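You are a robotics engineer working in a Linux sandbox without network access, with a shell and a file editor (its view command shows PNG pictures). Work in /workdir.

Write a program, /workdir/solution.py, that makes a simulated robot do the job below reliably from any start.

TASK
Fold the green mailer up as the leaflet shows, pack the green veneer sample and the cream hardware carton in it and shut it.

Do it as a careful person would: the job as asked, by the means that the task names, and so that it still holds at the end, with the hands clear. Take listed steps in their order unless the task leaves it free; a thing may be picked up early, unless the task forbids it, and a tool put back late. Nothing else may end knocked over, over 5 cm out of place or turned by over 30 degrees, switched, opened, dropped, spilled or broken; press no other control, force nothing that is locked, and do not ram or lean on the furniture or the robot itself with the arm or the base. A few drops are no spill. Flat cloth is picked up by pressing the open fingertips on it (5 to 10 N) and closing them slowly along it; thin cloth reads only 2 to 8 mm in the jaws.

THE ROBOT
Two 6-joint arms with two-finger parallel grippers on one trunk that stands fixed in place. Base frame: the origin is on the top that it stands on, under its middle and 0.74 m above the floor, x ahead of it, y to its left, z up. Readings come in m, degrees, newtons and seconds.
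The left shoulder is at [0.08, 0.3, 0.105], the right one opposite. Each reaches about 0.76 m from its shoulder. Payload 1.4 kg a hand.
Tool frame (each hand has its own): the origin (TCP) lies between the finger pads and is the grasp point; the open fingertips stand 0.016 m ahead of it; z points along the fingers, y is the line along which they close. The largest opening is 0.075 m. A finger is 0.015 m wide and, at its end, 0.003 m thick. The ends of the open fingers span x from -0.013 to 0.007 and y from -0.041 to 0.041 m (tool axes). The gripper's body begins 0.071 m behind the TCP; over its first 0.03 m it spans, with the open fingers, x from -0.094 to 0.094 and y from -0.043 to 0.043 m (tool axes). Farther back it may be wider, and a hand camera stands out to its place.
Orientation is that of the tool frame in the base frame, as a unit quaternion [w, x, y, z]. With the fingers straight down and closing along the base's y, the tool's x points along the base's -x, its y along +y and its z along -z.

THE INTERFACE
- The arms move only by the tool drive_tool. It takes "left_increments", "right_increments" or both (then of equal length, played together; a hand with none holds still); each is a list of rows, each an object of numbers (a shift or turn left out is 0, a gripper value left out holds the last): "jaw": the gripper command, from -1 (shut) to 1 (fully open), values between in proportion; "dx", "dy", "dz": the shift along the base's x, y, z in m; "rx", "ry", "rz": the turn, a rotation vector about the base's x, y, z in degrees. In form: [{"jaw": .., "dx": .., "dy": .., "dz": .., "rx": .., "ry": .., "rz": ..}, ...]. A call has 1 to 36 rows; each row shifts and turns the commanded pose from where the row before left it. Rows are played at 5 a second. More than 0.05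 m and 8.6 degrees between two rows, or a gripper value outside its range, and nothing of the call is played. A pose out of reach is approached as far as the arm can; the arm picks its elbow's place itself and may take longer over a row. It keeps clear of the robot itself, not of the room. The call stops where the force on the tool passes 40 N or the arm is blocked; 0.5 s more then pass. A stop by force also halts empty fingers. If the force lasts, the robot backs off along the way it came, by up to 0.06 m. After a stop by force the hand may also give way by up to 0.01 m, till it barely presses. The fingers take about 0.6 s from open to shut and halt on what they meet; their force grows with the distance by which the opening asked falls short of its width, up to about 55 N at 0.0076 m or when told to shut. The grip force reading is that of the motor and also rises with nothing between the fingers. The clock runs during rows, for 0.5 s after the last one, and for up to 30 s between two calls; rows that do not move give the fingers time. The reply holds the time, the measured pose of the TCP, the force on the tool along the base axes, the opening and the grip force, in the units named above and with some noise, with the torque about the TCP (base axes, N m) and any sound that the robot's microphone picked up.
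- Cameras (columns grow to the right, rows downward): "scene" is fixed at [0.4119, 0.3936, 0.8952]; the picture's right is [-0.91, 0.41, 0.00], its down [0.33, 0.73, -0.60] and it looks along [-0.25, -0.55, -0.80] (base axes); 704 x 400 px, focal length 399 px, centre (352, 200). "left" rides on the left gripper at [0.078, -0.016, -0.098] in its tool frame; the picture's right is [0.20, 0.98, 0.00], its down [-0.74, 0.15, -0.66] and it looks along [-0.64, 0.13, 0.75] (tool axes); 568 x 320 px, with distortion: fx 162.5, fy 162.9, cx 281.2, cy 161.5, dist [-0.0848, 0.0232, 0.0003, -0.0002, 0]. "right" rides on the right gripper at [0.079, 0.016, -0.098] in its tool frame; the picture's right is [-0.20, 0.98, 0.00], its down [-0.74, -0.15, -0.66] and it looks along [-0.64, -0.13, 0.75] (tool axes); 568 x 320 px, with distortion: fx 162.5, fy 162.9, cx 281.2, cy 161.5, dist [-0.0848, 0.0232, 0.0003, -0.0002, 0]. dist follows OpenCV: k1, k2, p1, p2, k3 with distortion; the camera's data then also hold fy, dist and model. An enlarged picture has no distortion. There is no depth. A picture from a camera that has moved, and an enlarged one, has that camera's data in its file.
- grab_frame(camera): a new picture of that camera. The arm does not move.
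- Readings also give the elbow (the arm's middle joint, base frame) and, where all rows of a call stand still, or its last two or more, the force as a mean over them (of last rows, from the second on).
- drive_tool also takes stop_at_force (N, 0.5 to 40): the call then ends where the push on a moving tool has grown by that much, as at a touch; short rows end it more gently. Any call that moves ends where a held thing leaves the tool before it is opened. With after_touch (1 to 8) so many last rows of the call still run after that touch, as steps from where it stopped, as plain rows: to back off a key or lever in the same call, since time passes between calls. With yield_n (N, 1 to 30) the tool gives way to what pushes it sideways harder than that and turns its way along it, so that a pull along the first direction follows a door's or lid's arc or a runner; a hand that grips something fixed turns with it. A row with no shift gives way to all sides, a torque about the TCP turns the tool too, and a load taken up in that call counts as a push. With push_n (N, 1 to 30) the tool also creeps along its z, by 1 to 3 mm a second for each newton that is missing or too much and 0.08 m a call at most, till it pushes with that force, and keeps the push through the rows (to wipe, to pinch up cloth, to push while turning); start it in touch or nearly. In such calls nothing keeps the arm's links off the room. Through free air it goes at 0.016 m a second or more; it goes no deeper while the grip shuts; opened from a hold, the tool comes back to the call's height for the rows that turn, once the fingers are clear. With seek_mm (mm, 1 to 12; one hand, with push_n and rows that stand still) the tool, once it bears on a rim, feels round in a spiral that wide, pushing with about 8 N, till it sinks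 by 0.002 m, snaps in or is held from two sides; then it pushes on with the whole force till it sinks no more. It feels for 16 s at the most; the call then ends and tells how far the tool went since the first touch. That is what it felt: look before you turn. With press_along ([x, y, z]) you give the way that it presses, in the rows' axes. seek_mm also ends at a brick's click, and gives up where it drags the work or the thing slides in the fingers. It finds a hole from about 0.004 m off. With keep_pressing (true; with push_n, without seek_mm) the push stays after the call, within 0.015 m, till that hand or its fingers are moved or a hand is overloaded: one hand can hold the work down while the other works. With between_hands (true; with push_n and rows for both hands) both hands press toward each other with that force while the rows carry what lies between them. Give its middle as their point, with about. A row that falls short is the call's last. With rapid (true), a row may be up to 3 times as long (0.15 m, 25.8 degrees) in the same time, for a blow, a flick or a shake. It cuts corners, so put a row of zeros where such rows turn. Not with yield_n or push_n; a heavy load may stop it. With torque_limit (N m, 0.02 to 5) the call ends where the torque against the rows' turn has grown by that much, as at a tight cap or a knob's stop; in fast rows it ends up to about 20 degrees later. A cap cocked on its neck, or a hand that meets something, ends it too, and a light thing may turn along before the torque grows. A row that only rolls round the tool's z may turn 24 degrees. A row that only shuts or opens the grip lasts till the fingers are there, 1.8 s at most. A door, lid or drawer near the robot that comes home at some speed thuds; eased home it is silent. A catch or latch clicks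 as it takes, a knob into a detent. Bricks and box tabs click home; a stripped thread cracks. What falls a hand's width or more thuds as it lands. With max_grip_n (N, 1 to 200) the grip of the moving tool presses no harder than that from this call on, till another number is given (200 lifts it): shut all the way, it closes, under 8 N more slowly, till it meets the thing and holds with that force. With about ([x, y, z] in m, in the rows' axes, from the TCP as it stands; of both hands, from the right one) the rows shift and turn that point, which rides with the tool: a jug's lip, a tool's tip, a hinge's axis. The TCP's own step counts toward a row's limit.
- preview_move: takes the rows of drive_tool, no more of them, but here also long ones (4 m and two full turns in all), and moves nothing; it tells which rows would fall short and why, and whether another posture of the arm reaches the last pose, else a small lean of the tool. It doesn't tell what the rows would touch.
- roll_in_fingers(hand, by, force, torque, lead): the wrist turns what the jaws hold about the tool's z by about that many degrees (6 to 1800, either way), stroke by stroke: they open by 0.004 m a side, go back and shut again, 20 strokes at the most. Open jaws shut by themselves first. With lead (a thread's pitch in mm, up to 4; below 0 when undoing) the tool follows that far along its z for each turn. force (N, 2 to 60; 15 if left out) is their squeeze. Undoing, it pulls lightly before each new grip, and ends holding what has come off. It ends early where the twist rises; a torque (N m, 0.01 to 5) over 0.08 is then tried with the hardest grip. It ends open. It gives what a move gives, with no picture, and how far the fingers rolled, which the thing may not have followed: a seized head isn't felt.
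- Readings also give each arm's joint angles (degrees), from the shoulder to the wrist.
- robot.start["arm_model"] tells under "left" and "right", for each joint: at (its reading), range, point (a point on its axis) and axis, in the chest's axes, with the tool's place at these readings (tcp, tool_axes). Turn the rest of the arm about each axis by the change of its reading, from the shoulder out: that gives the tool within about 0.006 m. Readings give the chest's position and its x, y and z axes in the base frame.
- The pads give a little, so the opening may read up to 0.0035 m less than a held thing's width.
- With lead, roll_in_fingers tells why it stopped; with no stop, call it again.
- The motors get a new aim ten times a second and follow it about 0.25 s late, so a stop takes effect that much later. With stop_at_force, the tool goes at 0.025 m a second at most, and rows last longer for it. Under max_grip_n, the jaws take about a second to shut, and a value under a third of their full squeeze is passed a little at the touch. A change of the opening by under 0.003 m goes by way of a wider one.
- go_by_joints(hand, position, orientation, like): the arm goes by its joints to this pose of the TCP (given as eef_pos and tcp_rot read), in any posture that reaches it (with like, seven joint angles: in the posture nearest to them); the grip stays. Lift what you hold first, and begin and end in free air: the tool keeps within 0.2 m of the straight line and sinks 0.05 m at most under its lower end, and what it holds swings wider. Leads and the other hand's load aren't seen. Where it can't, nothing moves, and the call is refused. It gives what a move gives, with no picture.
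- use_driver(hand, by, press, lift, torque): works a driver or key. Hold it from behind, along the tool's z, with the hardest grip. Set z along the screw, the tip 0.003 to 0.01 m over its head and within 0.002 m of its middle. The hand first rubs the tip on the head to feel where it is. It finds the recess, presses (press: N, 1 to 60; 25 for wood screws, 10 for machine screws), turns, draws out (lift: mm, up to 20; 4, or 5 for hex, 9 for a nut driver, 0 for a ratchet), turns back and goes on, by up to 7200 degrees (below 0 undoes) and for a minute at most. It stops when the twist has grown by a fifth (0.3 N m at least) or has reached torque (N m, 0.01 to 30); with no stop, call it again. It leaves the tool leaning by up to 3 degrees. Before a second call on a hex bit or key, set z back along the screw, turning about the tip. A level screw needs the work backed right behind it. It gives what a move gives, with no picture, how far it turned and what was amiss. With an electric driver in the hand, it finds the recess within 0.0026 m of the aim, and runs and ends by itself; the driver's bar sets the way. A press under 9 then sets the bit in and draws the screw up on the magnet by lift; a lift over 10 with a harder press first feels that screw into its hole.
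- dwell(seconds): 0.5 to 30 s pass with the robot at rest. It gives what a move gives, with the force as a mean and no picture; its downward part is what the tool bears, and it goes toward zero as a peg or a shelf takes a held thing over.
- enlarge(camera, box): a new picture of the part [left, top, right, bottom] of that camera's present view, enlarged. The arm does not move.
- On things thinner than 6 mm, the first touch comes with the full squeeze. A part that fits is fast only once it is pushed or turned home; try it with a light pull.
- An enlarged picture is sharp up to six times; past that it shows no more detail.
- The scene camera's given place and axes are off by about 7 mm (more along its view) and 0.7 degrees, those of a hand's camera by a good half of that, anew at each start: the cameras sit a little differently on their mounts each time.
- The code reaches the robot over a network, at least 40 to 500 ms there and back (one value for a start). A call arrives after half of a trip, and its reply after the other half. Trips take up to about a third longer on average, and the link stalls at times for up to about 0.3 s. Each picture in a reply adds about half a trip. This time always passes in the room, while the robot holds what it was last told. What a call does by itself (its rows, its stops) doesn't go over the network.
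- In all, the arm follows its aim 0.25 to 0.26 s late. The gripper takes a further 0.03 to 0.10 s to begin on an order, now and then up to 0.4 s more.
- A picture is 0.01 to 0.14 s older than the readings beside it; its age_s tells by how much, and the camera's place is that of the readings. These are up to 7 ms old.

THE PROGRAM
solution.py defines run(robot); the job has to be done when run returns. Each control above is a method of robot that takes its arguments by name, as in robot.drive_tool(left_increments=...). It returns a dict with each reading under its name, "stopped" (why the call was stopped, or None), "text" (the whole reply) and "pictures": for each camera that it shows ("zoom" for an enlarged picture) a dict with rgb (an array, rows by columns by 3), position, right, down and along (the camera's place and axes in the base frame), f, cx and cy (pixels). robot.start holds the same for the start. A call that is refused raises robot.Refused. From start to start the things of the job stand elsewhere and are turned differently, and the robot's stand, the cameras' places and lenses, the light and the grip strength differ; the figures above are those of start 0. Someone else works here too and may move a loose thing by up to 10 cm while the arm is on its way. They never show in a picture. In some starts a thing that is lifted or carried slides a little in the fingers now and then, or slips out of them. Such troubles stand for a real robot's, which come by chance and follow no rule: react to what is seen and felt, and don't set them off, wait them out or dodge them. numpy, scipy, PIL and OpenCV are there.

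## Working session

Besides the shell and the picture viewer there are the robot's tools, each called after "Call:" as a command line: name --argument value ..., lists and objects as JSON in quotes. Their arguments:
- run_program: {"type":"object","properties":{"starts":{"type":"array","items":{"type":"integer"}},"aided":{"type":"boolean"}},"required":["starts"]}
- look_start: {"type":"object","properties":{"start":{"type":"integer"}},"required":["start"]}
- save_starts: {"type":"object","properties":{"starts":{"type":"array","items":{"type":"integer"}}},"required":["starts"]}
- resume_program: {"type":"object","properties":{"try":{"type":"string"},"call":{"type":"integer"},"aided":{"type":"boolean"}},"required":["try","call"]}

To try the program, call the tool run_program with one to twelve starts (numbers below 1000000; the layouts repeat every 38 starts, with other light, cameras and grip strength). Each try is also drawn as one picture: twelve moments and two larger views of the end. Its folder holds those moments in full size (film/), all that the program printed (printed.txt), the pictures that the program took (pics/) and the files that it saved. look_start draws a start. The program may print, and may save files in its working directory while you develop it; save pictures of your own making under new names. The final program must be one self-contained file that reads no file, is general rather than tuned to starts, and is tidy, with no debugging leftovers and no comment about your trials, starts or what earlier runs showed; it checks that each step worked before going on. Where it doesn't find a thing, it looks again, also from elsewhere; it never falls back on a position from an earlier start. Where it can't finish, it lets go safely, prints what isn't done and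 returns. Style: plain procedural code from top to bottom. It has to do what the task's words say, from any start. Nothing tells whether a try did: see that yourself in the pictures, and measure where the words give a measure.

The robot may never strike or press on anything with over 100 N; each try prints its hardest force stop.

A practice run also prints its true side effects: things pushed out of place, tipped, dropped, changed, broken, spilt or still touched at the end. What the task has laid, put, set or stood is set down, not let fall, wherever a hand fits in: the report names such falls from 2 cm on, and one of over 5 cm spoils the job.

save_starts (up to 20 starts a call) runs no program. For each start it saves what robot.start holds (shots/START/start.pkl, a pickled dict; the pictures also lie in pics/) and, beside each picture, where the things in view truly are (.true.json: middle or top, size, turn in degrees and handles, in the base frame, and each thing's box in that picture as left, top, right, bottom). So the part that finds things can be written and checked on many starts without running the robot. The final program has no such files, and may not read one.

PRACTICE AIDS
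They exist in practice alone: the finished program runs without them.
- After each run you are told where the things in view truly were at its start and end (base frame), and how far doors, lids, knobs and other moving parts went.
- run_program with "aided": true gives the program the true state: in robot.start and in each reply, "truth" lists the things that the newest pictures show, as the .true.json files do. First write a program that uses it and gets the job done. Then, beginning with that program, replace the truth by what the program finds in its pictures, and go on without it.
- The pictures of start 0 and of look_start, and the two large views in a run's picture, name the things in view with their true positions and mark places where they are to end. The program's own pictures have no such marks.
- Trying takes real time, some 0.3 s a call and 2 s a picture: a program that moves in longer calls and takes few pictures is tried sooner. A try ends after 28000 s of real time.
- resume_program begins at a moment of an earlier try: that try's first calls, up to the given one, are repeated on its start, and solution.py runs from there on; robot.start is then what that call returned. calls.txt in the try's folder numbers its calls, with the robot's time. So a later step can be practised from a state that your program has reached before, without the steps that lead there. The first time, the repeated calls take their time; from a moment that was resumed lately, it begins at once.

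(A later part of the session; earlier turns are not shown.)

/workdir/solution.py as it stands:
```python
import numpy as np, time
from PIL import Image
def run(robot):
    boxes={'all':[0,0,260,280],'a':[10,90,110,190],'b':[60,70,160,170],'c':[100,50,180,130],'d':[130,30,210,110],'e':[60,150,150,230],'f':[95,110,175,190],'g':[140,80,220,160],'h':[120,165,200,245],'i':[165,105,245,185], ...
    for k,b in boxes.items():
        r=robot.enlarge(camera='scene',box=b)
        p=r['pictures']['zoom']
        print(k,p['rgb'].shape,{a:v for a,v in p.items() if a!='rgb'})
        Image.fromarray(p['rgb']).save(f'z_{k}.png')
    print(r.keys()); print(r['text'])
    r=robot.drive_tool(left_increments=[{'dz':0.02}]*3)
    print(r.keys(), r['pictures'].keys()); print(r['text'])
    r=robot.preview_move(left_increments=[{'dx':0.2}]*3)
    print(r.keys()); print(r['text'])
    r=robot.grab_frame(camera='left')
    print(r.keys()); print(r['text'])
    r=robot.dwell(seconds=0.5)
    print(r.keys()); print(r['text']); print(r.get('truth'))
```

View /workdir/tmp/leaf.png

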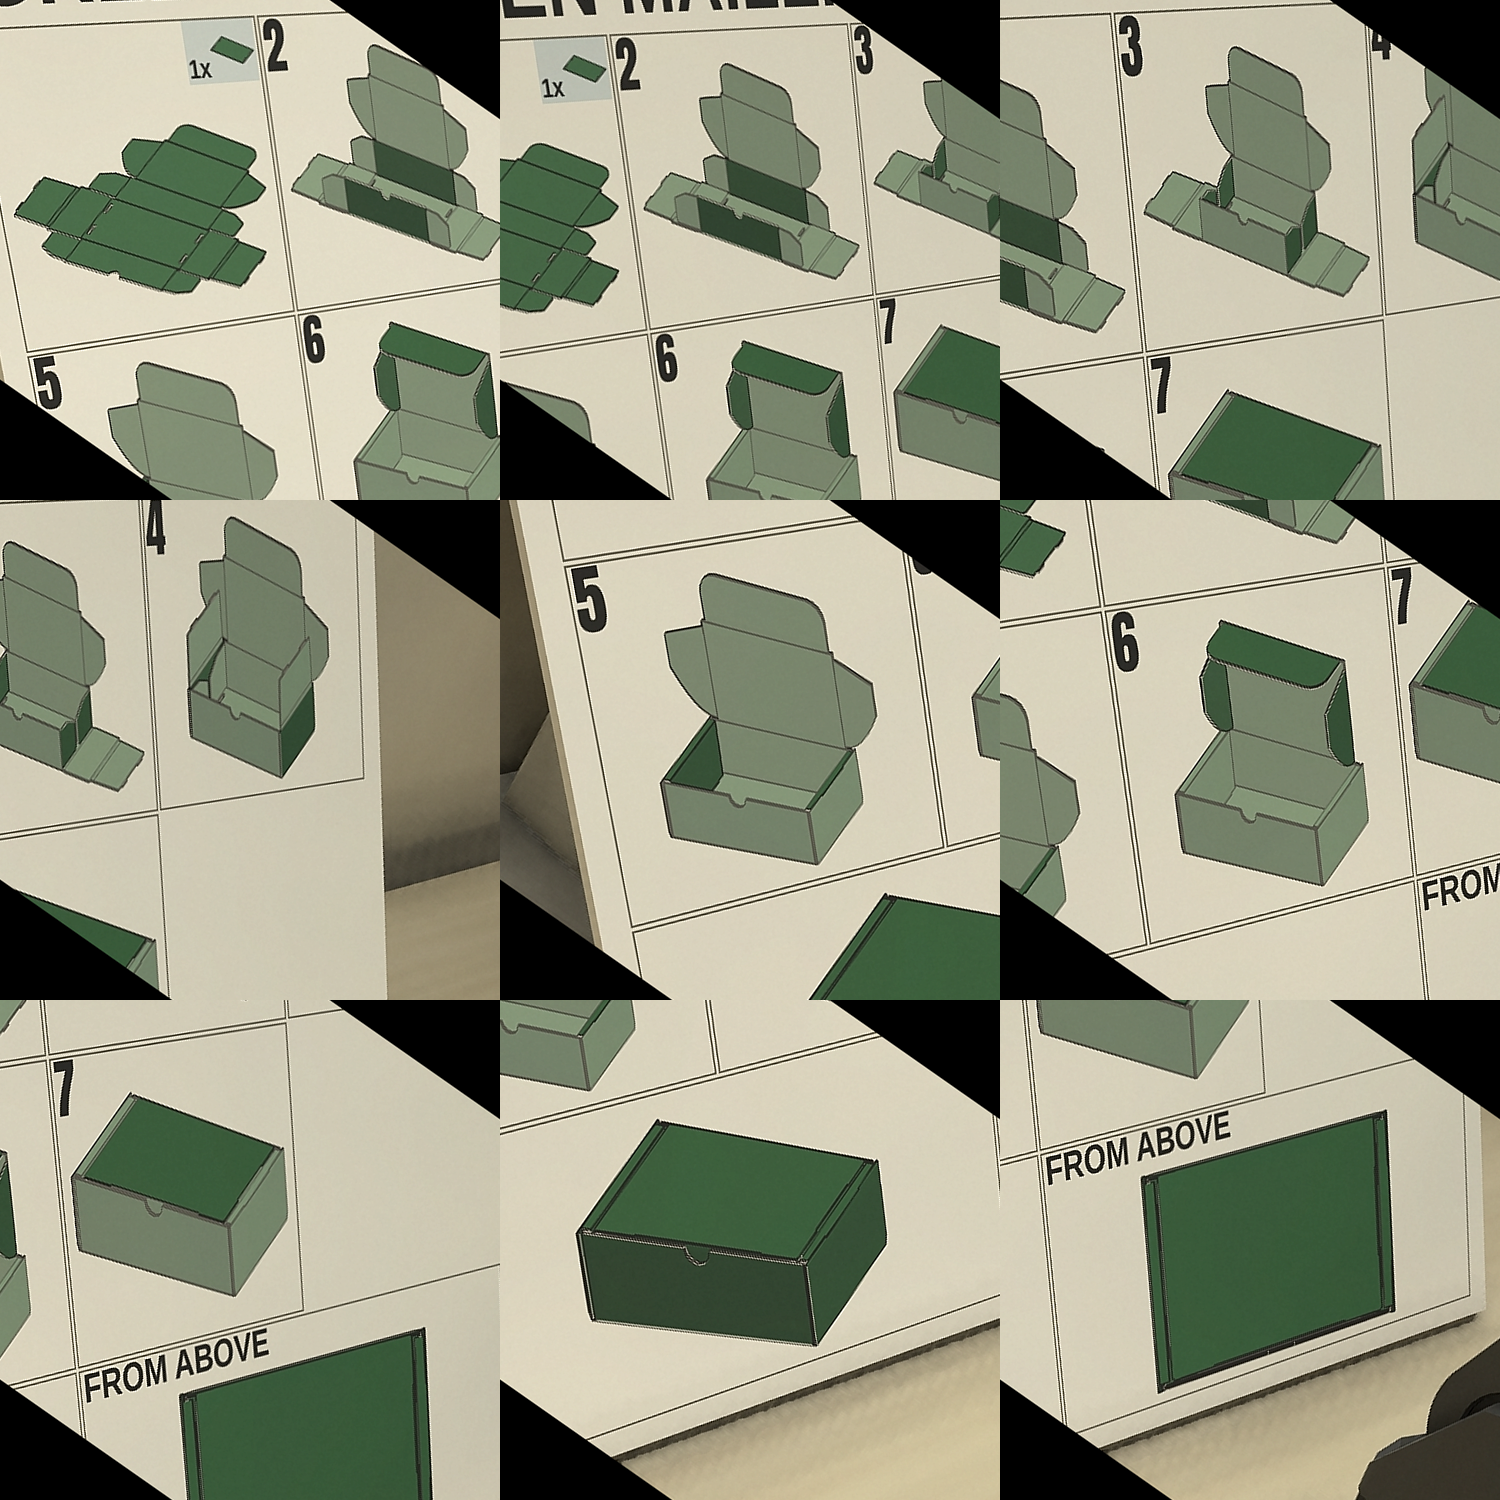

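View /workdir/runs/003_start33/z_m.png

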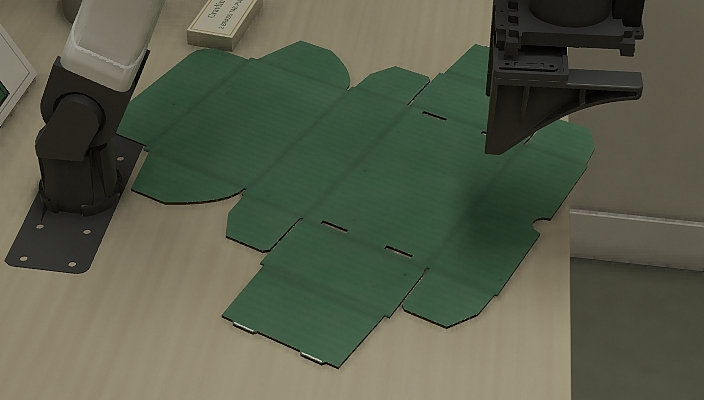

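```bash
cd /workdir && mkdir -p dev
python3 - <<'E'
import pickle, numpy as np
np.set_printoptions(precision=4,suppress=True,linewidth=150)
from scipy.spatial.transform import Rotation as Ro
for i in (0,1,2,3,9,25):
  d=pickle.load(open(f'/workdir/shots/{i}/start.pkl','rb'))
  for h in ('left','right'):
    m=d['arm_model'][h]; at=np.array(m['at']); ax=np.array(m['axis']); pt=np.array(m['point']); tcp=np.array(m['tcp']); R=np.array(m['tool_axes']).T
    # bring to reference posture
    q=np.array([0,0,0,90,90,90,0.])
    for j in range(7):
        if j==2: continue
        Rj=Ro.from_rotvec(ax[j]/np.linalg.norm(ax[j])*np.radians(q[j]-at[j])).as_matrix()
        pt[j+1:]=(pt[j+1:]-pt[j])@Rj.T+pt[j]; ax[j+1:]=ax[j+1:]@Rj.T; tcp=Rj@(tcp-pt[j])+pt[j]; R=Rj@R
    if i==0: print(h); print(np.hstack([pt,ax])); print(tcp); print(R)
    p=d['pictures'][h]; Rt=Ro.from_quat(d[h+'_tcp_rot'],scalar_first=True).as_matrix()
    print(i,h,at,tcp,'cam',Rt.T@(p['position']-d[h+'_eef_pos']),Rt.T@p['along'],Rt.T@p['right'],p['f'],p['cx'],p['cy'],p['dist'])
E
```

```text
left
[[ 0.06    0.3    -0.0409  0.      0.     -1.    ]
 [ 0.08    0.2999 -0.     -0.      1.      0.    ]
 [ 0.08    0.2999 -0.      0.      0.      0.    ]
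 [ 0.08    0.2999  0.2641 -0.      1.      0.    ]
 [ 0.325   0.2999  0.3241 -0.      1.     -0.    ]
 [ 0.3645  0.3     0.2501  1.      0.      0.0002]
 [ 0.325   0.3     0.2147 -0.0002  0.      1.    ]]
[0.281  0.3    0.0837]
[[-1.      0.0001  0.0002]
 [ 0.0001  1.     -0.    ]
 [-0.0002 -0.     -1.    ]]
0 left [ 0.39 25.92  0.   74.5  80.73 89.76  0.4 ] [0.281  0.3    0.0837] cam [ 0.0785 -0.0157 -0.0974] [-0.6428  0.1336  0.7543] [0.2043 0.979  0.0006] 162.5 281.2 161.5 [-0.0848  0.0232  0.0003 -0.0002  0.    ]
right
[[ 0.06   -0.3    -0.0409  0.      0.      1.    ]
 [ 0.08   -0.2999  0.     -0.      1.      0.    ]
 [ 0.08   -0.2999  0.      0.      0.      0.    ]
 [ 0.08   -0.3     0.264  -0.      1.      0.    ]
 [ 0.325  -0.3     0.324  -0.      1.     -0.    ]
 [ 0.3645 -0.3     0.25   -1.     -0.      0.    ]
 [ 0.325  -0.3     0.2148 -0.0001  0.     -1.    ]]
[ 0.281  -0.3     0.0838]
[[-1.      0.     -0.0001]
 [-0.0001  1.      0.    ]
 [ 0.0001 -0.     -1.    ]]
0 right [ 0.37 26.53  0.   71.94 83.18 89.75  0.42] [ 0.281  -0.3     0.0838] cam [ 0.0794  0.0166 -0.0985] [-0.6439 -0.1334  0.7534] [-0.2027  0.9792 -0.0001] 162.5 281.2 161.5 [-0.0848  0.0232  0.0003 -0.0002  0.    ]
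1 left [ 0.42 25.86  0.   75.69 79.61 89.7   0.36] [0.281  0.3    0.0838] cam [ 0.0779 -0.0165 -0.0972] [-0.6438  0.1352  0.7532] [ 0.2038  0.979  -0.0016] 162.5 281.2 161.5 [-0.0848  0.0232  0.0003 -0.0002  0.    ]
1 right [ 0.41 26.58  0.   71.76 83.23 89.83  0.42] [ 0.281  -0.2999  0.0837] cam [ 0.0791  0.0169 -0.0986] [-0.6445 -0.1334  0.7529] [-0.2029  0.9792 -0.0002] 162.5 281.2 161.5 [-0.0848  0.0232  0.0003 -0.0002  0.    ]
2 left [ 0.35 25.72  0.   76.46 78.96 89.66  0.32] [0.281  0.3    0.0837] cam [ 0.0789 -0.0166 -0.0973] [-0.6435  0.1345  0.7536] [ 0.2031  0.9792 -0.0013] 162.5 281.2 161.5 [-0.0848  0.0232  0.0003 -0.0002  0.    ]
2 right [ 0.38 26.68  0.   73.34 82.5  89.72  0.36] [ 0.281  -0.3     0.0838] cam [ 0.0781  0.0166 -0.0987] [-0.644  -0.133   0.7535] [-0.2021  0.9794  0.0002] 162.5 281.2 161.5 [-0.0848  0.0232  0.0003 -0.0002  0.    ]
3 left [11.26  4.72  0.   95.44 81.57 89.91 11.23] [0.281  0.3    0.0837] cam [ 0.0767 -0.0167 -0.0957] [-0.6428  0.1323  0.7545] [0.2023 0.9793 0.0006] 162.5 281.2 161.5 [-0.0848  0.0232  0.0003 -0.0002  0.    ]
3 right [-62.23  21.26   0.    80.95  76.99  90.61 -61.96] [ 0.2809 -0.3     0.0837] cam [ 0.0785  0.0164 -0.0987] [-0.6435 -0.1325  0.754 ] [-0.2017  0.9795  0.0001] 162.5 281.2 161.5 [-0.0848  0.0232  0.0003 -0.0002  0.    ]
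9 left [ 0.37 25.78  0.   76.66 79.47 89.65  0.41] [0.281  0.3    0.0837] cam [ 0.0791 -0.016  -0.0974] [-0.6439  0.1323  0.7537] [0.2023 0.9794 0.0009] 162.5 281.2 161.5 [-0.0848  0.0232  0.0003 -0.0002  0.    ]
9 right [ 0.37 26.62  0.   73.67 81.76 89.79  0.41] [ 0.281  -0.3     0.0838] cam [ 0.0783  0.016  -0.0987] [-0.6417 -0.1351  0.7549] [-0.2049  0.9788  0.0009] 162.5 281.2 161.5 [-0.0848  0.0232  0.0003 -0.0002  0.    ]
25 left [-62.22  21.28   0.    83.82  74.13  90.15 -62.11] [0.281  0.3    0.0838] cam [ 0.0791 -0.017  -0.0974] [-0.6429  0.1355  0.754 ] [ 0.2043  0.9789 -0.0018] 162.5 281.2 161.5 [-0.0848  0.0232  0.0003 -0.0002  0.    ]
25 right [ 10.02 -20.77   0.   110.91  61.4   87.67  10.44] [ 0.281  -0.3     0.0838] cam [ 0.0778  0.0165 -0.0983] [-0.6435 -0.1307  0.7542] [-0.2012  0.9796 -0.0019] 162.5 281.2 161.5 [-0.0848  0.0232  0.0003 -0.0002  0.    ]
```

```bash
cd /workdir && cat > dev/base0.py <<'E'
import numpy as np, time, pickle
from PIL import Image
from scipy.spatial.transform import Rotation as Ro
np.set_printoptions(precision=4,suppress=True,linewidth=150)
def pose(r,h): return np.array(r[h+'_eef_pos']), Ro.from_quat(r[h+'_tcp_rot'],scalar_first=True).as_matrix()
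def rows(dp=(0,0,0),rv=(0,0,0),n=1,jaw=None):
    d={'dx':dp[0]/n,'dy':dp[1]/n,'dz':dp[2]/n,'rx':rv[0]/n,'ry':rv[1]/n,'rz':rv[2]/n}
    d={k:float(v) for k,v in d.items()}
    if jaw is not None: d['jaw']=jaw
    return [dict(d) for _ in range(n)]
def proj(c,p):
    d=np.array(p)-c['position']; z=d@c['along']
    return np.array([c['cx']+c['f']*(d@c['right'])/z,c['cy']+c['f']*(d@c['down'])/z]),z
def zoom(robot,p,rad,name):
    c=robot.start['pictures']['scene']; uv,z=proj(c,p); s=rad*c['f']/z
    r=robot.enlarge(camera='scene',box=[int(max(0,uv[0]-s)),int(max(0,uv[1]-s)),int(min(704,uv[0]+s)),int(min(400,uv[1]+s))])
    Image.fromarray(r['pictures']['zoom']['rgb']).save(name+'.png')
    return r['pictures']['zoom']
def show(r,h,t=''):
    print(t,h,r['time'],r[h+'_eef_pos'],r[h+'_tcp_rot'],r[h+'_joint angles'],r[h+'_contact_force'],r.get(h+'_mean force'),r[h+'_width'],r['stopped'])
E
cat > dev/e1.py <<'E'
def run(robot):
    h='right'; out=[]
    r=robot.start; show(r,h,'start')
    def mv(t,rw,**k):
        r=robot.drive_tool(**{h+'_increments':rw},**k); show(r,h,t); return r
    def snap(r,n):
        p,R=pose(r,h); z=zoom(robot,p+R@[-0.01,0,-0.09],0.14,n); out.append((n,p,R,z))
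    r=mv('zero',rows(n=2)); r=mv('zero',rows(n=2)); r=mv('zero',rows(n=2))
    for k in range(6): r=mv('x+1',rows((0.001,0,0)))
    for k in range(6): r=mv('y+1',rows((0,0.001,0)))
    r=mv('back',rows((-0.006,-0.006,0)))
    for d in ((-0.05,0,0),(0.05,0,0),(0,0.05,0),(0,-0.05,0),(0,0,-0.05),(0,0,0.05)):
        r=mv(str(d),rows(d,n=5))
    r=mv('mid',rows((-0.1,-0.25,-0.02),n=10))
    snap(r,'g0')
    out.append(('hand',)+pose(r,h)+(robot.grab_frame(camera=h)['pictures'][h],))
    r=mv('rot',rows(rv=(0,0,-45),n=6)); snap(r,'g1')
    r=mv('rot',rows(rv=(0,0,-45),n=6)); snap(r,'g2')
    r=mv('rot',rows(rv=(0,0,-45),n=6)); snap(r,'g3')
    r=mv('rot',rows(rv=(0,0,180),n=24)); snap(r,'g4')
    r=mv('shut',rows(n=4,jaw=-1)); snap(r,'g5')
    out.append(('hand',)+pose(r,h)+(robot.grab_frame(camera=h)['pictures'][h],))
    r=mv('rot',rows(rv=(0,0,-45),n=6)); snap(r,'g6')
    r=mv('rot',rows(rv=(0,0,-90),n=12)); snap(r,'g7')
    r=mv('rot',rows((-0.05,0,-0.06),rv=(0,0,90),n=12))
    for k in range(14): 
        r=mv('down',rows((0,0,-0.005),n=1)+rows(n=2))
        if r['stopped']: print(r['text'])
    r=mv('up',rows((0,0,0.07),n=4))
    pickle.dump(out,open('out.pkl','wb'))
    print('.'*3000)
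E
cat dev/base0.py dev/e1.py > solution.py; cat shots/34/pics/000_scene.json
```

```text
{"position": [0.7321, -0.9432, 0.4969], "right": [0.7612, 0.6485, 0.0], "down": [0.2857, -0.3354, -0.8977], "along": [-0.5822, 0.6833, -0.4406], "f": 549.5, "cx": 352.0, "cy": 200.0, "age_s": 0.045}
```

Call:
run_program --starts '[34]' --aided true

```text
start 34: the program ran to its end; ended at 76 s after 56 calls; force stops 0; side effects: none; picture: runs/004_start34/film.png
truly, at the start (base frame, m): green mailer middle [0.225, -0.179, 0.002], turned 74.0 degrees; green veneer sample middle [0.101, -0.622, 0.008], turned 65.0 degrees; green mailer inside top [0.221, -0.178, 0.003], turned 74.0 degrees; cream hardware carton middle [0.129, 0.117, 0.009], turned 53.0 degrees; green mailer left front ear middle [0.275, -0.317, 0.002], turned to -0.0 degrees (shut 90.0, open 0.0); green mailer front wall middle [0.309, -0.202, 0.002], turned to 0.0 degrees (shut 90.0, open 0.0); green mailer left outer wall middle [0.19, -0.303, 0.002], turned to -0.0 degrees (shut 90.0, open 0.0); green mailer right front ear middle [0.34, -0.087, 0.002], turned to -0.0 degrees (shut 90.0, open 0.0); green mailer left wall top middle [0.181, -0.335, 0.002], turned to 0.0 degrees (shut 90.0, open 0.0); green mailer left inner wall middle [0.172, -0.367, 0.002], turned to 0.0 degrees (shut 90.0, open 0.0); green mailer right outer wall middle [0.26, -0.055, 0.002], turned to -0.0 degrees (shut 90.0, open 0.0); green mailer left back ear middle [0.11, -0.271, 0.002], turned to 0.0 degrees (shut 90.0, open 0.0); green mailer back wall middle [0.141, -0.155, 0.002], turned to -0.0 degrees (shut 90.0, open 0.0); green mailer right back ear middle [0.175, -0.04, 0.002], turned to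 0.0 degrees (shut 90.0, open 0.0); green mailer left lid wing middle [0.029, -0.237, 0.002], turned to 0.0 degrees (shut 90.0, open 0.0); green mailer lid middle [0.059, -0.132, 0.002], turned to -0.0 degrees (shut 90.0, open 0.0)
truly, at the end (base frame, m): green mailer middle [0.225, -0.179, 0.002], turned 74.0 degrees; green veneer sample middle [0.101, -0.622, 0.008], turned 65.0 degrees; green mailer inside top [0.221, -0.178, 0.003], turned 74.0 degrees; cream hardware carton middle [0.129, 0.117, 0.009], turned 53.0 degrees; green mailer left inner wall middle [0.172, -0.367, 0.002], turned to 0.0 degrees (shut 90.0, open 0.0); green mailer left wall top middle [0.181, -0.335, 0.002], turned to 0.0 degrees (shut 90.0, open 0.0); green mailer left front ear middle [0.275, -0.317, 0.002], turned to -0.0 degrees (shut 90.0, open 0.0); green mailer left outer wall middle [0.19, -0.303, 0.002], turned to -0.0 degrees (shut 90.0, open 0.0); green mailer left back ear middle [0.11, -0.271, 0.002], turned to 0.0 degrees (shut 90.0, open 0.0); green mailer right inner wall middle [0.278, 0.01, 0.002], turned to 0.0 degrees (shut 90.0, open 0.0); green mailer front wall middle [0.309, -0.202, 0.002], turned to 0.0 degrees (shut 90.0, open 0.0); green mailer right wall top middle [0.269, -0.022, 0.002], turned to 0.0 degrees (shut 90.0, open 0.0); green mailer left lid wing middle [0.029, -0.237, 0.002], turned to 0.0 degrees (shut 90.0, open 0.0); green mailer right outer wall middle [0.26, -0.055, 0.002], turned to -0.0 degrees (shut 90.0, open 0.0); green mailer back wall middle [0.141, -0.155, 0.002], turned to -0.0 degrees (shut 90.0, open 0.0); green mailer right front ear middle [0.34, -0.087, 0.002], turned to -0.0 degrees (shut 90.0, open 0.0)
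truly, parts that move: green mailer left front ear turns from 90 (shut) to 0 (open) degrees: -0 at the start, -0 to -0 on the way, -0 at the end; green mailer front wall turns from 90 (shut) to 0 (open) degrees: 0 at the start, 0 to 0 on the way, 0 at the end; green mailer left outer wall turns from 90 (shut) to 0 (open) degrees: -0 at the start, -0 to -0 on the way, -0 at the end; green mailer right front ear turns from 90 (shut) to 0 (open) degrees: -0 at the start, -0 to -0 on the way, -0 at the end; green mailer left wall top turns from 90 (shut) to 0 (open) degrees: 0 at the start, 0 to 0 on the way, 0 at the end; green mailer left inner wall turns from 90 (shut) to 0 (open) degrees: 0 at the start, 0 to 0 on the way, 0 at the end; green mailer right outer wall turns from 90 (shut) to 0 (open) degrees: -0 at the start, -0 to -0 on the way, -0 at the end; green mailer left back ear turns from 90 (shut) to 0 (open) degrees: 0 at the start, 0 to 0 on the way, 0 at the end
..................................................................................................................................................................................................................................................................................................................................................................................................................................................................................................................................................................................................................................................................................................................................................................................................................................................................................................................................................................................................................................................................................................................................................................................................................................................................................................................................................................................................................................................................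.................................................................................................................................................................................................................................................................................................................................................................................................................................................................................................................................................................................................................................................................................................................................................................................................................................................................................................................................................................................................................................................................................................................................
```

```bash
cd /workdir; grep -v '^\.\.\.' runs/004_start34/printed.txt | sed 's/ right / /; s/None//g; s/, /,/g' | cut -c1-190; python3 -c "
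import cv2, numpy as np
d='runs/004_start34/'
ims=[cv2.imread(d+f'g{k}.png')[:,152:552] for k in range(8)]
W=np.vstack([np.hstack(ims[i:i+4]) for i in (0,4)])
W=(255*(W/255.)**0.6).astype(np.uint8)
cv2.imwrite('tmp/a.png',W)
"
```

```text
start 0.0 [0.3975,-0.2961,0.1176] [-0.017,0.0,1.0,0.003] [0.4,26.6,0.0,73.7,81.7,89.7,0.4] [0.2,0.0,1.0]  0.075 
zero 1.0 [0.3976,-0.2959,0.1175] [-0.017,-0.001,1.0,0.003] [0.5,26.6,0.0,73.7,81.7,89.7,0.4] [0.9,0.3,-0.3] [0.17,-0.04,0.03] 0.075 
zero 2.2 [0.3976,-0.2959,0.1175] [-0.017,-0.001,1.0,0.003] [0.5,26.6,0.0,73.7,81.7,89.7,0.4] [0.3,-0.4,0.3] [-0.13,0.24,-0.1] 0.075 
zero 3.3 [0.3976,-0.2959,0.1175] [-0.017,-0.001,1.0,0.003] [0.5,26.6,0.0,73.7,81.7,89.7,0.4] [0.3,0.4,0.6] [-0.24,-0.36,0.25] 0.075 
x+1 4.2 [0.3976,-0.2959,0.1175] [-0.017,-0.001,1.0,0.003] [0.5,26.6,0.0,73.7,81.7,89.7,0.4] [0.0,0.4,-0.1]  0.075 
x+1 5.2 [0.3994,-0.2959,0.1182] [-0.016,-0.001,1.0,0.003] [0.5,26.8,0.0,73.2,81.7,89.7,0.4] [-2.0,0.1,-0.5]  0.075 
x+1 6.1 [0.4007,-0.2958,0.1186] [-0.016,-0.001,1.0,0.003] [0.5,27.1,0.0,72.6,82.0,89.7,0.4] [-0.6,-0.1,0.5]  0.075 
x+1 7.0 [0.4008,-0.2958,0.1186] [-0.016,-0.001,1.0,0.003] [0.5,27.1,0.0,72.6,82.0,89.7,0.4] [0.0,0.1,-0.2]  0.075 
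x+1 8.0 [0.4022,-0.2959,0.1185] [-0.016,-0.001,1.0,0.003] [0.5,27.6,0.0,72.0,82.3,89.7,0.4] [-2.0,-0.2,-0.7]  0.075 
x+1 8.9 [0.4038,-0.2959,0.1184] [-0.016,-0.001,1.0,0.003] [0.5,28.0,0.0,71.5,82.4,89.7,0.4] [-0.7,-0.3,-1.0]  0.075 
y+1 9.9 [0.4037,-0.2958,0.1183] [-0.016,-0.001,1.0,0.003] [0.5,28.0,0.0,71.5,82.4,89.7,0.4] [-2.0,-0.3,-0.2]  0.075 
y+1 10.9 [0.404,-0.2949,0.1184] [-0.015,-0.002,1.0,0.003] [0.6,28.0,0.0,71.5,82.3,89.6,0.4] [0.2,0.0,0.0]  0.075 
y+1 11.9 [0.4038,-0.2944,0.1182] [-0.016,-0.002,1.0,0.003] [0.7,28.0,0.0,71.5,82.4,89.6,0.5] [-0.8,-0.3,-0.4]  0.075 
y+1 12.8 [0.4031,-0.2941,0.1178] [-0.018,-0.001,1.0,0.003] [0.7,28.0,0.0,71.7,82.3,89.6,0.6] [0.3,-0.4,0.2]  0.075 
y+1 13.8 [0.4029,-0.2927,0.1171] [-0.018,-0.001,1.0,0.003] [0.9,28.0,0.0,71.8,82.2,89.6,0.8] [0.1,-0.2,0.6]  0.075 
y+1 14.7 [0.4027,-0.292,0.117] [-0.018,-0.001,1.0,0.003] [1.0,28.0,0.0,71.8,82.3,89.6,0.9] [-0.7,-0.3,0.1]  0.075 
back 15.6 [0.3977,-0.2955,0.1161] [-0.022,-0.001,1.0,0.003] [0.6,27.1,0.0,73.4,81.9,89.7,0.5] [-0.5,1.1,0.0]  0.075 
(-0.05,0,0) 17.3 [0.3463,-0.2969,0.1174] [-0.02,0.0,1.0,0.003] [0.4,14.9,0.0,89.8,77.6,89.7,0.3] [1.5,-0.5,0.8]  0.075 
(0.05,0,0) 19.0 [0.3958,-0.2958,0.1177] [-0.015,-0.002,1.0,0.003] [0.5,25.9,0.0,74.7,81.2,89.7,0.3] [-0.9,0.0,-0.4]  0.075 
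(0,0.05,0) 20.8 [0.3969,-0.2471,0.1181] [-0.016,-0.001,1.0,0.003] [7.7,27.0,0.0,73.0,81.7,89.5,7.6] [-1.2,-0.6,0.1]  0.075 
(0,-0.05,0) 22.6 [0.3966,-0.2948,0.1152] [-0.021,0.0,1.0,0.003] [0.6,26.8,0.0,74.1,81.5,89.7,0.6] [1.7,-1.3,0.0]  0.075 
(0,0,-0.05) 24.3 [0.3984,-0.2953,0.0702] [-0.015,0.0,1.0,0.003] [0.6,26.9,0.0,84.1,70.7,89.6,0.6] [0.0,-0.1,0.2]  0.075 
(0,0,0.05) 26.0 [0.3968,-0.2965,0.1156] [-0.021,-0.001,1.0,0.003] [0.4,26.7,0.0,74.0,81.6,89.7,0.3] [0.5,0.6,-0.5]  0.075 
mid 28.8 [0.2986,-0.5462,0.0976] [-0.015,0.0,1.0,0.003] [-40.7,24.5,0.0,81.2,75.9,90.8,-40.7] [0.9,1.0,0.2]  0.075 
rot 31.7 [0.2975,-0.5444,0.0979] [-0.017,0.379,0.925,0.008] [-45.7,27.5,0.0,76.9,77.8,90.0,-1.2] [-1.2,1.8,-0.3]  0.075 
rot 34.1 [0.2972,-0.5456,0.0962] [-0.013,0.703,0.711,0.014] [-51.2,24.5,0.0,81.7,75.4,88.6,38.2] [0.8,-1.4,0.1]  0.075 
rot 36.5 [0.2983,-0.5456,0.096] [-0.007,0.922,0.387,0.014] [-54.0,16.8,0.0,92.1,71.4,88.2,80.4] [-0.1,-0.7,0.2]  0.075 
rot 42.7 [0.2973,-0.5467,0.0971] [-0.017,-0.379,0.925,0.0] [-37.9,16.9,0.0,91.8,72.1,91.7,-82.5] [1.2,-1.1,0.2]  0.075 
shut 45.1 [0.2969,-0.5467,0.0968] [-0.017,-0.382,0.924,0.0] [-38.0,16.8,0.0,92.0,72.0,91.7,-82.8] [0.0,-0.8,-0.3] [-0.23,-0.03,-0.2] 0.0 
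rot 48.2 [0.2979,-0.5458,0.0988] [-0.019,-0.004,1.0,0.001] [-40.4,24.3,0.0,81.4,76.0,91.4,-40.9] [-1.8,1.0,-1.0]  0.0 
rot 51.9 [0.2978,-0.5463,0.0961] [-0.015,0.706,0.708,0.012] [-51.2,24.8,0.0,81.2,75.8,88.8,38.5] [0.7,-0.6,0.2]  0.0 
rot 55.5 [0.246,-0.546,0.0345] [-0.019,0.002,1.0,0.007] [-46.5,19.3,0.0,103.3,59.6,91.1,-46.2] [0.7,-0.4,-0.4]  0.0 
down 56.8 [0.2464,-0.5468,0.0318] [-0.017,0.002,1.0,0.005] [-46.5,19.3,0.0,103.8,58.7,91.0,-46.2] [0.0,-0.3,0.1] [-0.54,0.01,0.18] 0.0 
down 58.1 [0.2467,-0.5473,0.0291] [-0.016,0.002,1.0,0.004] [-46.5,19.4,0.0,104.3,57.8,91.0,-46.2] [-0.2,-0.2,0.7] [-0.4,-0.17,0.01] 0.0 
down 59.4 [0.2463,-0.5469,0.024] [-0.016,0.002,1.0,0.004] [-46.5,19.7,0.0,105.2,56.7,91.0,-46.2] [-0.3,0.6,1.3] [-0.28,-0.38,0.25] 0.0 
down 60.8 [0.2467,-0.5461,0.0187] [-0.016,0.001,1.0,0.004] [-46.4,20.1,0.0,105.9,55.6,91.0,-46.2] [-0.2,-0.5,-0.4] [0.43,-0.05,0.47] 0.0 
down 62.1 [0.2471,-0.5467,0.0171] [-0.016,0.001,1.0,0.004] [-46.4,20.3,0.0,106.1,55.1,91.0,-46.2] [0.1,-0.3,2.8] [-0.24,0.29,3.12] 0.0 
down 63.4 [0.2473,-0.5469,0.0168] [-0.015,0.001,1.0,0.003] [-46.4,20.3,0.0,106.1,55.0,91.0,-46.2] [0.5,-1.2,6.5] [0.63,0.0,6.18] 0.0 
down 64.8 [0.2473,-0.547,0.0166] [-0.016,0.001,1.0,0.003] [-46.4,20.3,0.0,106.2,54.9,91.1,-46.3] [1.7,0.2,9.1] [1.29,-0.17,10.65] 0.0 
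down 66.1 [0.2472,-0.5469,0.0163] [-0.014,0.001,1.0,0.001] [-46.4,20.1,0.0,106.6,54.5,91.1,-46.3] [1.9,0.1,13.1] [1.56,-0.38,13.11] 0.0 
down 67.4 [0.2467,-0.5474,0.0157] [-0.016,0.002,1.0,-0.001] [-46.3,20.1,0.0,106.6,54.4,91.4,-46.2] [1.4,0.3,14.1] [1.11,0.67,14.97] 0.0 
down 68.7 [0.2463,-0.5476,0.0153] [-0.016,0.002,1.0,-0.002] [-46.4,20.1,0.0,106.7,54.3,91.4,-46.2] [1.7,0.2,17.9] [2.2,0.98,18.24] 0.0 
down 70.0 [0.2464,-0.5474,0.0151] [-0.017,0.002,1.0,-0.005] [-46.2,20.0,0.0,106.9,54.1,91.7,-46.0] [1.9,0.9,21.3] [1.48,0.98,21.46] 0.0 
down 71.4 [0.2465,-0.5472,0.0148] [-0.018,0.003,1.0,-0.007] [-46.0,19.9,0.0,107.1,53.8,92.1,-45.8] [1.7,1.8,21.8] [1.34,1.67,23.56] 0.0 
down 72.7 [0.246,-0.5467,0.0139] [-0.021,0.002,1.0,-0.009] [-45.8,19.9,0.0,107.4,53.6,92.4,-45.6] [2.0,2.0,25.6] [1.16,1.94,26.32] 0.0 
down 74.1 [0.2455,-0.546,0.0132] [-0.023,0.002,1.0,-0.009] [-45.8,20.0,0.0,107.6,53.5,92.6,-45.5] [1.2,2.1,28.6] [1.3,2.74,28.27] 0.0 
up 75.6 [0.2432,-0.546,0.034] [-0.027,0.0,1.0,0.003] [-46.3,19.1,0.0,103.8,59.5,92.0,-46.2] [-0.3,-0.5,-0.2]  0.0 
```

View /workdir/tmp/a.png

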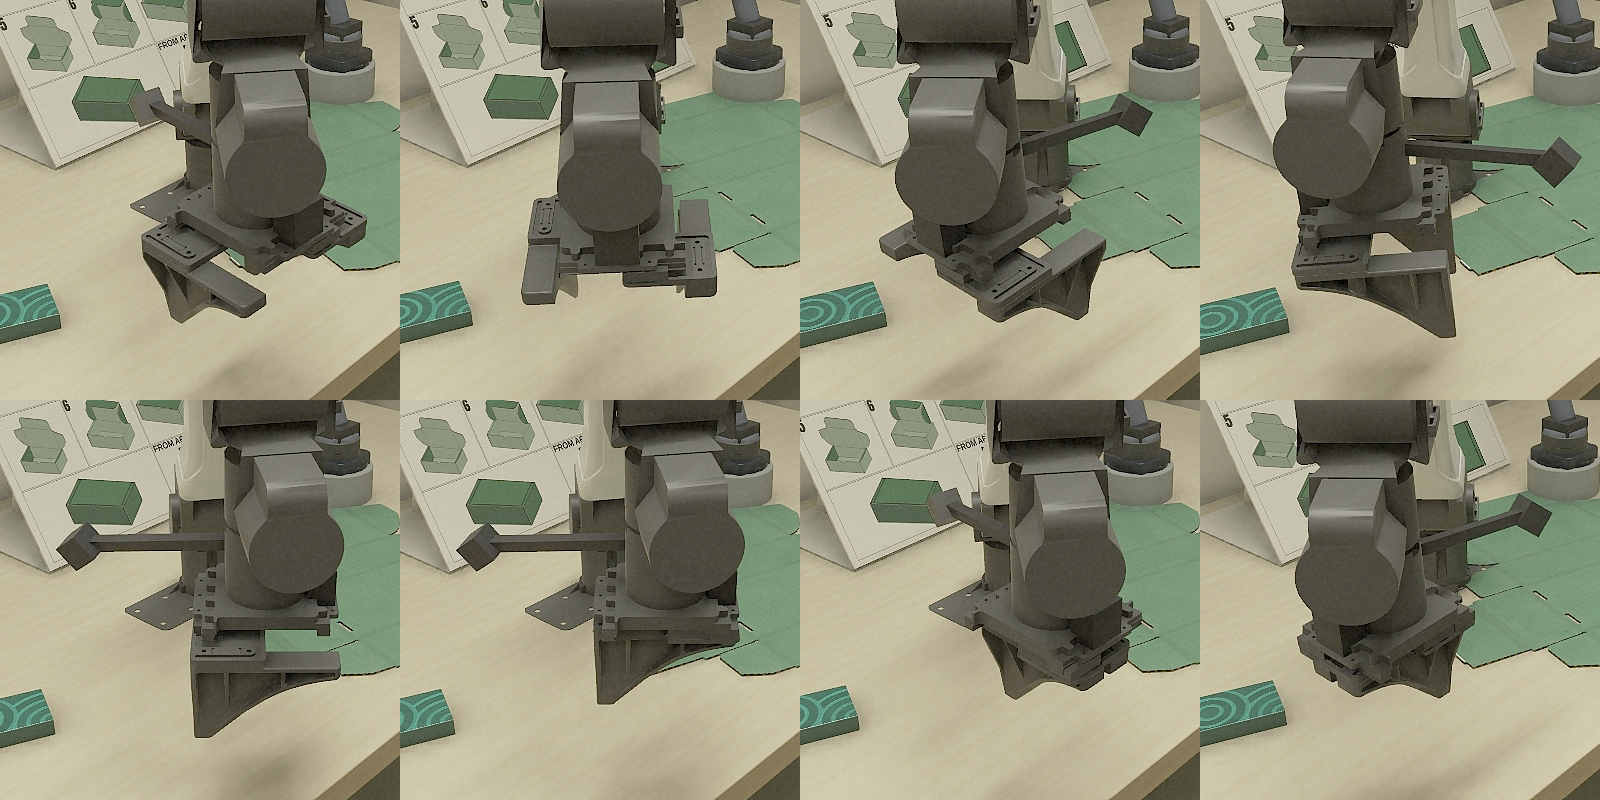

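```bash
cd /workdir && cat > dev/kin.py <<'E'
import numpy as np
from scipy.spatial.transform import Rotation as Ro
SIDE = {'left': 1.0, 'right': -1.0}
PT = np.array([[0.06, 0, 0.064], [0.08, 0, 0.105], [0.08, 0, 0.369], [0.325, 0, 0.429], [0.3645, 0, 0.355], [0.325, 0, 0.3197]])
LO = np.array([-148, -88, 2, -88, 2, -118.]); HI = np.array([173, 118, 175, 88, 178, 118.])
def rot(axis, deg):
    a = np.asarray(axis, float); a = a / np.linalg.norm(a); t = np.radians(deg)
    K = np.array([[0, -a[2], a[1]], [a[2], 0, -a[0]], [-a[1], a[0], 0]])
    return np.eye(3) + np.sin(t) * K + (1 - np.cos(t)) * K @ K
def fk(h, q, frames=False):
    s = SIDE[h]
    ax = np.array([[0, 0, -s], [0, 1, 0], [0, 1, 0], [0, 1, 0], [s, 0, 0], [0, 0, s]], float)
    pt = PT + [0, 0.3 * s, 0]; q0 = [0, 0, 90, 90, 90, 0]
    R = np.eye(3); t = np.zeros(3); F = []
    for j in range(6):
        Rj = rot(ax[j], q[j] - q0[j])
        F.append((R @ pt[j] + t, R @ ax[j]))
        t = R @ (pt[j] - Rj @ pt[j]) + t; R = R @ Rj
    p = R @ [0.281, 0.3 * s, 0.1887] + t; Rt = R @ np.diag([-1., 1, -1])
    return (p, Rt, F) if frames else (p, Rt)
def ik(h, p, R):
    """closed form, elbow up; returns q (deg) and the smallest margin to a limit (deg)"""
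    s = SIDE[h]
    w = p + R @ [-0.044, 0, -0.1663] - [0.06, 0.3 * s, 0.105]
    az = np.arctan2(w[1], w[0])
    M = rot([0, 0, 1], -np.degrees(az)) @ R @ np.diag([-1., 1, -1])
    b = np.arcsin(np.clip(-M[1, 2], -1, 1)); a = np.arctan2(M[0, 2], M[2, 2]); c = np.arctan2(M[1, 0], M[1, 1])
    r = np.hypot(w[0], w[1]) - 0.02 + 0.074 * np.sin(a); z = w[2] + 0.074 * np.cos(a)
    L1, L2 = 0.264, np.hypot(0.245, 0.06); d = np.hypot(r, z)
    ce = (d * d - L1 * L1 - L2 * L2) / (2 * L1 * L2)
    e = np.arccos(np.clip(ce, -1, 1))
    q2 = np.arctan2(r, z) - np.arctan2(L2 * np.sin(e), L1 + L2 * np.cos(e))
    q3 = e + np.arctan2(0.06, 0.245)
    q = np.degrees([-s * az, q2, q3, a - q2 - q3 + np.pi, np.pi / 2 + s * b, s * c])
    m = min((q - LO).min(), (HI - q).min(), np.degrees(e) - 10)
    if ce > 1: m = min(m, -10 - 300 * (d - L1 - L2))
    return q, m
E
python3 - <<'E'
import sys; sys.path.insert(0,'/workdir/dev')
from kin import *
np.set_printoptions(precision=4,suppress=True,linewidth=150)
for q,p,qq in (([-54.0,16.8,92.1,71.4,88.2,80.4],[0.2983,-0.5456,0.096],[-0.007,0.922,0.387,0.014]),([-45.8,20.0,107.6,53.5,92.6,-45.5],[0.2455,-0.546,0.0132],[-0.023,0.002,1.0,-0.009])):
    P,R=fk('right',q); print(P-p,Ro.from_matrix(R).as_quat(scalar_first=True),qq, ik('right',P,R))
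P,R=fk('left',[30,10,100,20,60,40]); print(ik('left',P,R))
# reach map: max tip height for outward tilt, radial distance
for roll in (0,90):
  print('roll',roll)
  for tilt in (-45,-30,-15,0,15,30,45,60,80):
    row=[]
    for r in (0.1,0.15,0.2,0.25,0.3,0.35,0.4,0.45,0.5,0.55,0.6,0.65,0.7):
        R=rot([0,1,0],-tilt)@np.diag([-1.,1,-1])@rot([0,0,1],roll)
        zs=[z for z in np.arange(0,0.4,0.01) if ik('right',np.array([0.06+r,-0.3,z])-R[:,2]*0.016,R)[1]>0]
        row.append('%2d-%2d'%(100*min(zs),100*max(zs)) if zs else '  -  ')
    print('%4d'%tilt,' '.join(row))
E
```

```text
[ 0.0002 -0.0001  0.0003] [-0.0061  0.9218  0.3874  0.0147] [-0.007, 0.922, 0.387, 0.014] (array([-54. ,  16.8,  92.1,  71.4,  88.2,  80.4]), np.float64(16.60000000000001))
[-0.0003 -0.0002 -0.0001] [-0.0229  0.0024  0.9997 -0.009 ] [-0.023, 0.002, 1.0, -0.009] (array([-45.8,  20. , 107.6,  53.5,  92.6, -45.5]), np.float64(34.49999999999999))
(array([ 30.,  10., 100.,  20.,  60.,  40.]), np.float64(58.00000000000001))
roll 0
 -45  0- 6  0- 4  0- 0   -     -     -     -     -     -     -     -     -     -  
 -30  0- 9  0- 8  0- 6  0- 3   -     -     -     -     -     -     -     -     -  
 -15  0-11  0-11  0-11  0-10  0- 8  0- 4   -     -     -     -     -     -     -  
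   0  0-13  0-15  0-16  0-16  0-15  0-13  0- 9  0- 3   -     -     -     -     -  
  15  0-16  0-19  0-21  0-22  0-22  0-21  0-18  0-15  0- 8   -     -     -     -  
  30  0-20  0-24  0-27  0-28  0-28  0-28  0-27  0-24  0-19  0-12  0- 1   -     -  
  45  7-26  0-31  0-34  0-36  0-36  0-36  0-35  0-32  0-28  0-23  0-17  0- 7   -  
  60   -   11-39  3-39  2-39  0-39  0-39  0-39  0-39  0-37  0-33  0-28  0-22  0-12
  80   -     -   19-39 11-39 10-39  3-39  1-39  0-39  0-39  0-39  0-39  0-35  0-28
roll 90
 -45  0- 4  0- 2  0- 0   -     -     -     -     -     -     -     -     -     -  
 -30  0- 6  0- 6  0- 5  0- 3  0- 0   -     -     -     -     -     -     -     -  
 -15  0- 8  0-10  0-10  0-10  0- 8  0- 6  0- 1   -     -     -     -     -     -  
   0  0-11  0-13  0-15  0-16  0-16  0-14  0-12  0- 8  0- 2   -     -     -     -  
  15  0-13  0-18  0-21  0-22  0-23  0-23  0-21  0-19  0-15  0- 7   -     -     -  
  30  0- 9  0-22  0-27  0-28  0-31  0-31  0-30  0-28  0-25  0-20  0-12   -     -  
  45  0- 3  0-21  1-34  0-37  0-39  0-39  0-38  0-37  0-34  0-28  0-24  0-17  0- 4
  60  0- 5  2- 8  5-39  6-39  3-39  0-39  0-39  0-39  0-39  0-38  0-34  0-28  0-20
  80   -    0- 9 17-39 15-39 14-39  8-39  6-39  3-39  0-39  0-39  0-39  0-39  0-34
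```

```bash
cd /workdir && cat > dev/base1.py <<'E'
import time, pickle
from PIL import Image
np.set_printoptions(precision=4,suppress=True,linewidth=150)
LOG=open('log.txt','w')
def log(*a): print(*a,file=LOG); LOG.flush()
G={}
TIP=np.array([-0.003,0,0.016])
def pose(r,h):
    R=Ro.from_quat(r[h+'_tcp_rot'],scalar_first=True).as_matrix(); return np.array(r[h+'_eef_pos']),R
def tip(h):
    p,R=pose(G['r'],h); return p+R@TIP
def init(robot):
    G['robot']=robot; G['r']=robot.start; G['T']={}; G['pics']=[]
    if 'left_eef_pos' not in G['r']: G['r']=robot.dwell(seconds=0.5)
    upd(robot.start)
    r=robot.grab_frame(camera='scene'); G['scene']=r['pictures']['scene']; upd(r)
    for h in SIDE: G[h]=pose(G['r'],h)
def upd(r):
    G['seen']=set()
    for x in r.get('truth',[]): G['T'][x['name']]=x; G['seen'].add(x['name'])
def box():
    m=G['T']['green mailer']; return np.array(m['centre'][:2]+[0]),rot([0,0,1],m['yaw'])
AB={'front wall':'F','back wall':'B','lid':'L','tuck flap':'T','left front ear':'lfe','right front ear':'rfe','left back ear':'lbe','right back ear':'rbe','left outer wall':'lo','left wall top':'lt','left inner wall':'li','right outer wall':'ro','right wall top':'rt','right inner wall':'ri','left lid wing':'lw','right lid wing':'rw'}
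def state():
    m=G['T']['green mailer']
    return 'M%s %d t%d '%(m['centre'],m['yaw'],m['tilt'])+' '.join('%s=%d'%(a,G['T']['green mailer '+n]['now']) for n,a in AB.items() if 'green mailer '+n in G['seen'] and abs(G['T']['green mailer '+n]['now'])>0.4)
def proj(c,p):
    d=np.array(p)-c['position']; z=d@c['along']
    return np.array([c['cx']+c['f']*(d@c['right'])/z,c['cy']+c['f']*(d@c['down'])/z]),z
def zoom(p,rad,name):
    c=G['scene']; uv,z=proj(c,p); s=rad*c['f']/z
    r=G['robot'].enlarge(camera='scene',box=[int(max(0,uv[0]-s)),int(max(0,uv[1]-s)),int(min(704,uv[0]+s)),int(min(400,uv[1]+s))]); upd(r)
    Image.fromarray(r['pictures']['zoom']['rgb']).save(name+'.png'); G['pics'].append((name,r['pictures']['zoom'],{k:v for k,v in G['r'].items() if k!='pictures'},r.get('truth')))
def grab(c,name):
    r=G['robot'].grab_frame(camera=c); upd(r)
    Image.fromarray(r['pictures'][c]['rgb']).save(name+'.png'); G['pics'].append((name,r['pictures'][c],{k:v for k,v in G['r'].items() if k!='pictures'},r.get('truth')))
def frame(z,x):
    z=np.array(z,float); z/=np.linalg.norm(z); x=np.array(x,float); x=x-z*(x@z); x/=np.linalg.norm(x)
    return np.column_stack([x,np.cross(z,x),z])
def go(h,p=None,R=None,jaw=None,v=0.03,tag='',hold=0,**k):
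    p0,R0=G[h]; t0=p0+R0@TIP
    R=R0 if R is None else R; p=t0 if p is None else np.array(p,float)
    rv=Ro.from_matrix(R@R0.T).as_rotvec(degrees=True)
    n=max(1,int(np.ceil(max(np.linalg.norm(p-t0)/v,np.linalg.norm(rv)/8))))
    rows=[]; last=p0
    for i in range(1,n+1):
        Ri=Ro.from_rotvec(rv*i/n,degrees=True).as_matrix()@R0; pi=t0+(p-t0)*i/n-Ri@TIP
        d=dict(zip(('dx','dy','dz','rx','ry','rz'),map(float,np.r_[pi-last,rv/n]))); last=pi
        if jaw is not None: d['jaw']=jaw
        rows.append(d)
    rows+=[{'dx':0.0}]*hold
    for i in range(0,len(rows),36):
        r=G['robot'].drive_tool(**{h+'_increments':rows[i:i+36]},**k); G['r']=r; upd(r)
    G[h]=(last,R)
    extra=[l for l in r['text'].split('\n') if not any(l.startswith(s) for s in ('time','left_','right_','chest','left joints','right joints'))]
    if r['stopped']: G[h]=pose(r,h)
    c,B=G.get('B0') or box()
    log(tag,h[0],'%.0f'%r['time'],'cmd',np.round(1000*B.T@(p-c),1),'at',np.round(1000*B.T@(tip(h)-c),1),'F',np.round(B.T@r.get(h+'_mean force',r[h+'_contact_force']),1),'m%.0f'%ik(h,last,R)[1],state(),*extra)
    return r
def done(): pickle.dump(G['pics'],open('pics.pkl','wb'))
E
cat > dev/e2.py <<'E'
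def run(robot):
    init(robot); c,B=box(); G['B0']=(c,B); W=lambda *p:c+B@np.array(p)
    for i,(u,v) in enumerate([(-0.15,-0.03),(0.15,-0.03),(0.09,0.12),(-0.09,0.12),(0,0.21),(0,-0.05)]): zoom(W(u,v,0),0.11,'b%d'%i)
    zoom(W(0,0.06,0),0.27,'ball')
    Z=np.array([0,0,1.]); U,V=B[:,0],B[:,1]
    RL=frame(-Z+0.6*np.array([0.3,-0.95,0]),[-0.3,0.95,0])
    go('left',W(0.05,0.0,0.12),RL,jaw=-1); grab('left','l0')
    go('left',W(0.05,0.0,0.02)); grab('left','l1'); go('left',W(0.05,0.0,-0.018),v=0.01,hold=2)
    t=np.radians(35)
    RR=frame(-Z*np.cos(t)+V*np.sin(t),-U)
    go('right',W(-0.04,-0.135,0.1),RR,jaw=-1); grab('right','r0')
    go('right',W(-0.04,-0.135,0.02)); go('right',W(-0.04,-0.135,-0.003),v=0.005,hold=2); grab('right','r1'); zoom(W(0,-0.06,0),0.15,'s0')
    for v in (-0.125,-0.118,-0.112,-0.106): go('right',W(-0.04,v,-0.003),v=0.003,hold=2)
    grab('right','r2')
    for a in (5,10,15,20,30): go('right',W(-0.04,-0.0565-0.05*np.cos(np.radians(a)),-0.003+0.05*np.sin(np.radians(a))),v=0.003,hold=2)
    grab('right','r3'); zoom(W(0,-0.06,0),0.15,'s1')
    done()
E
cat dev/kin.py dev/base1.py dev/e2.py > solution.py
```

```text
(no output)
```

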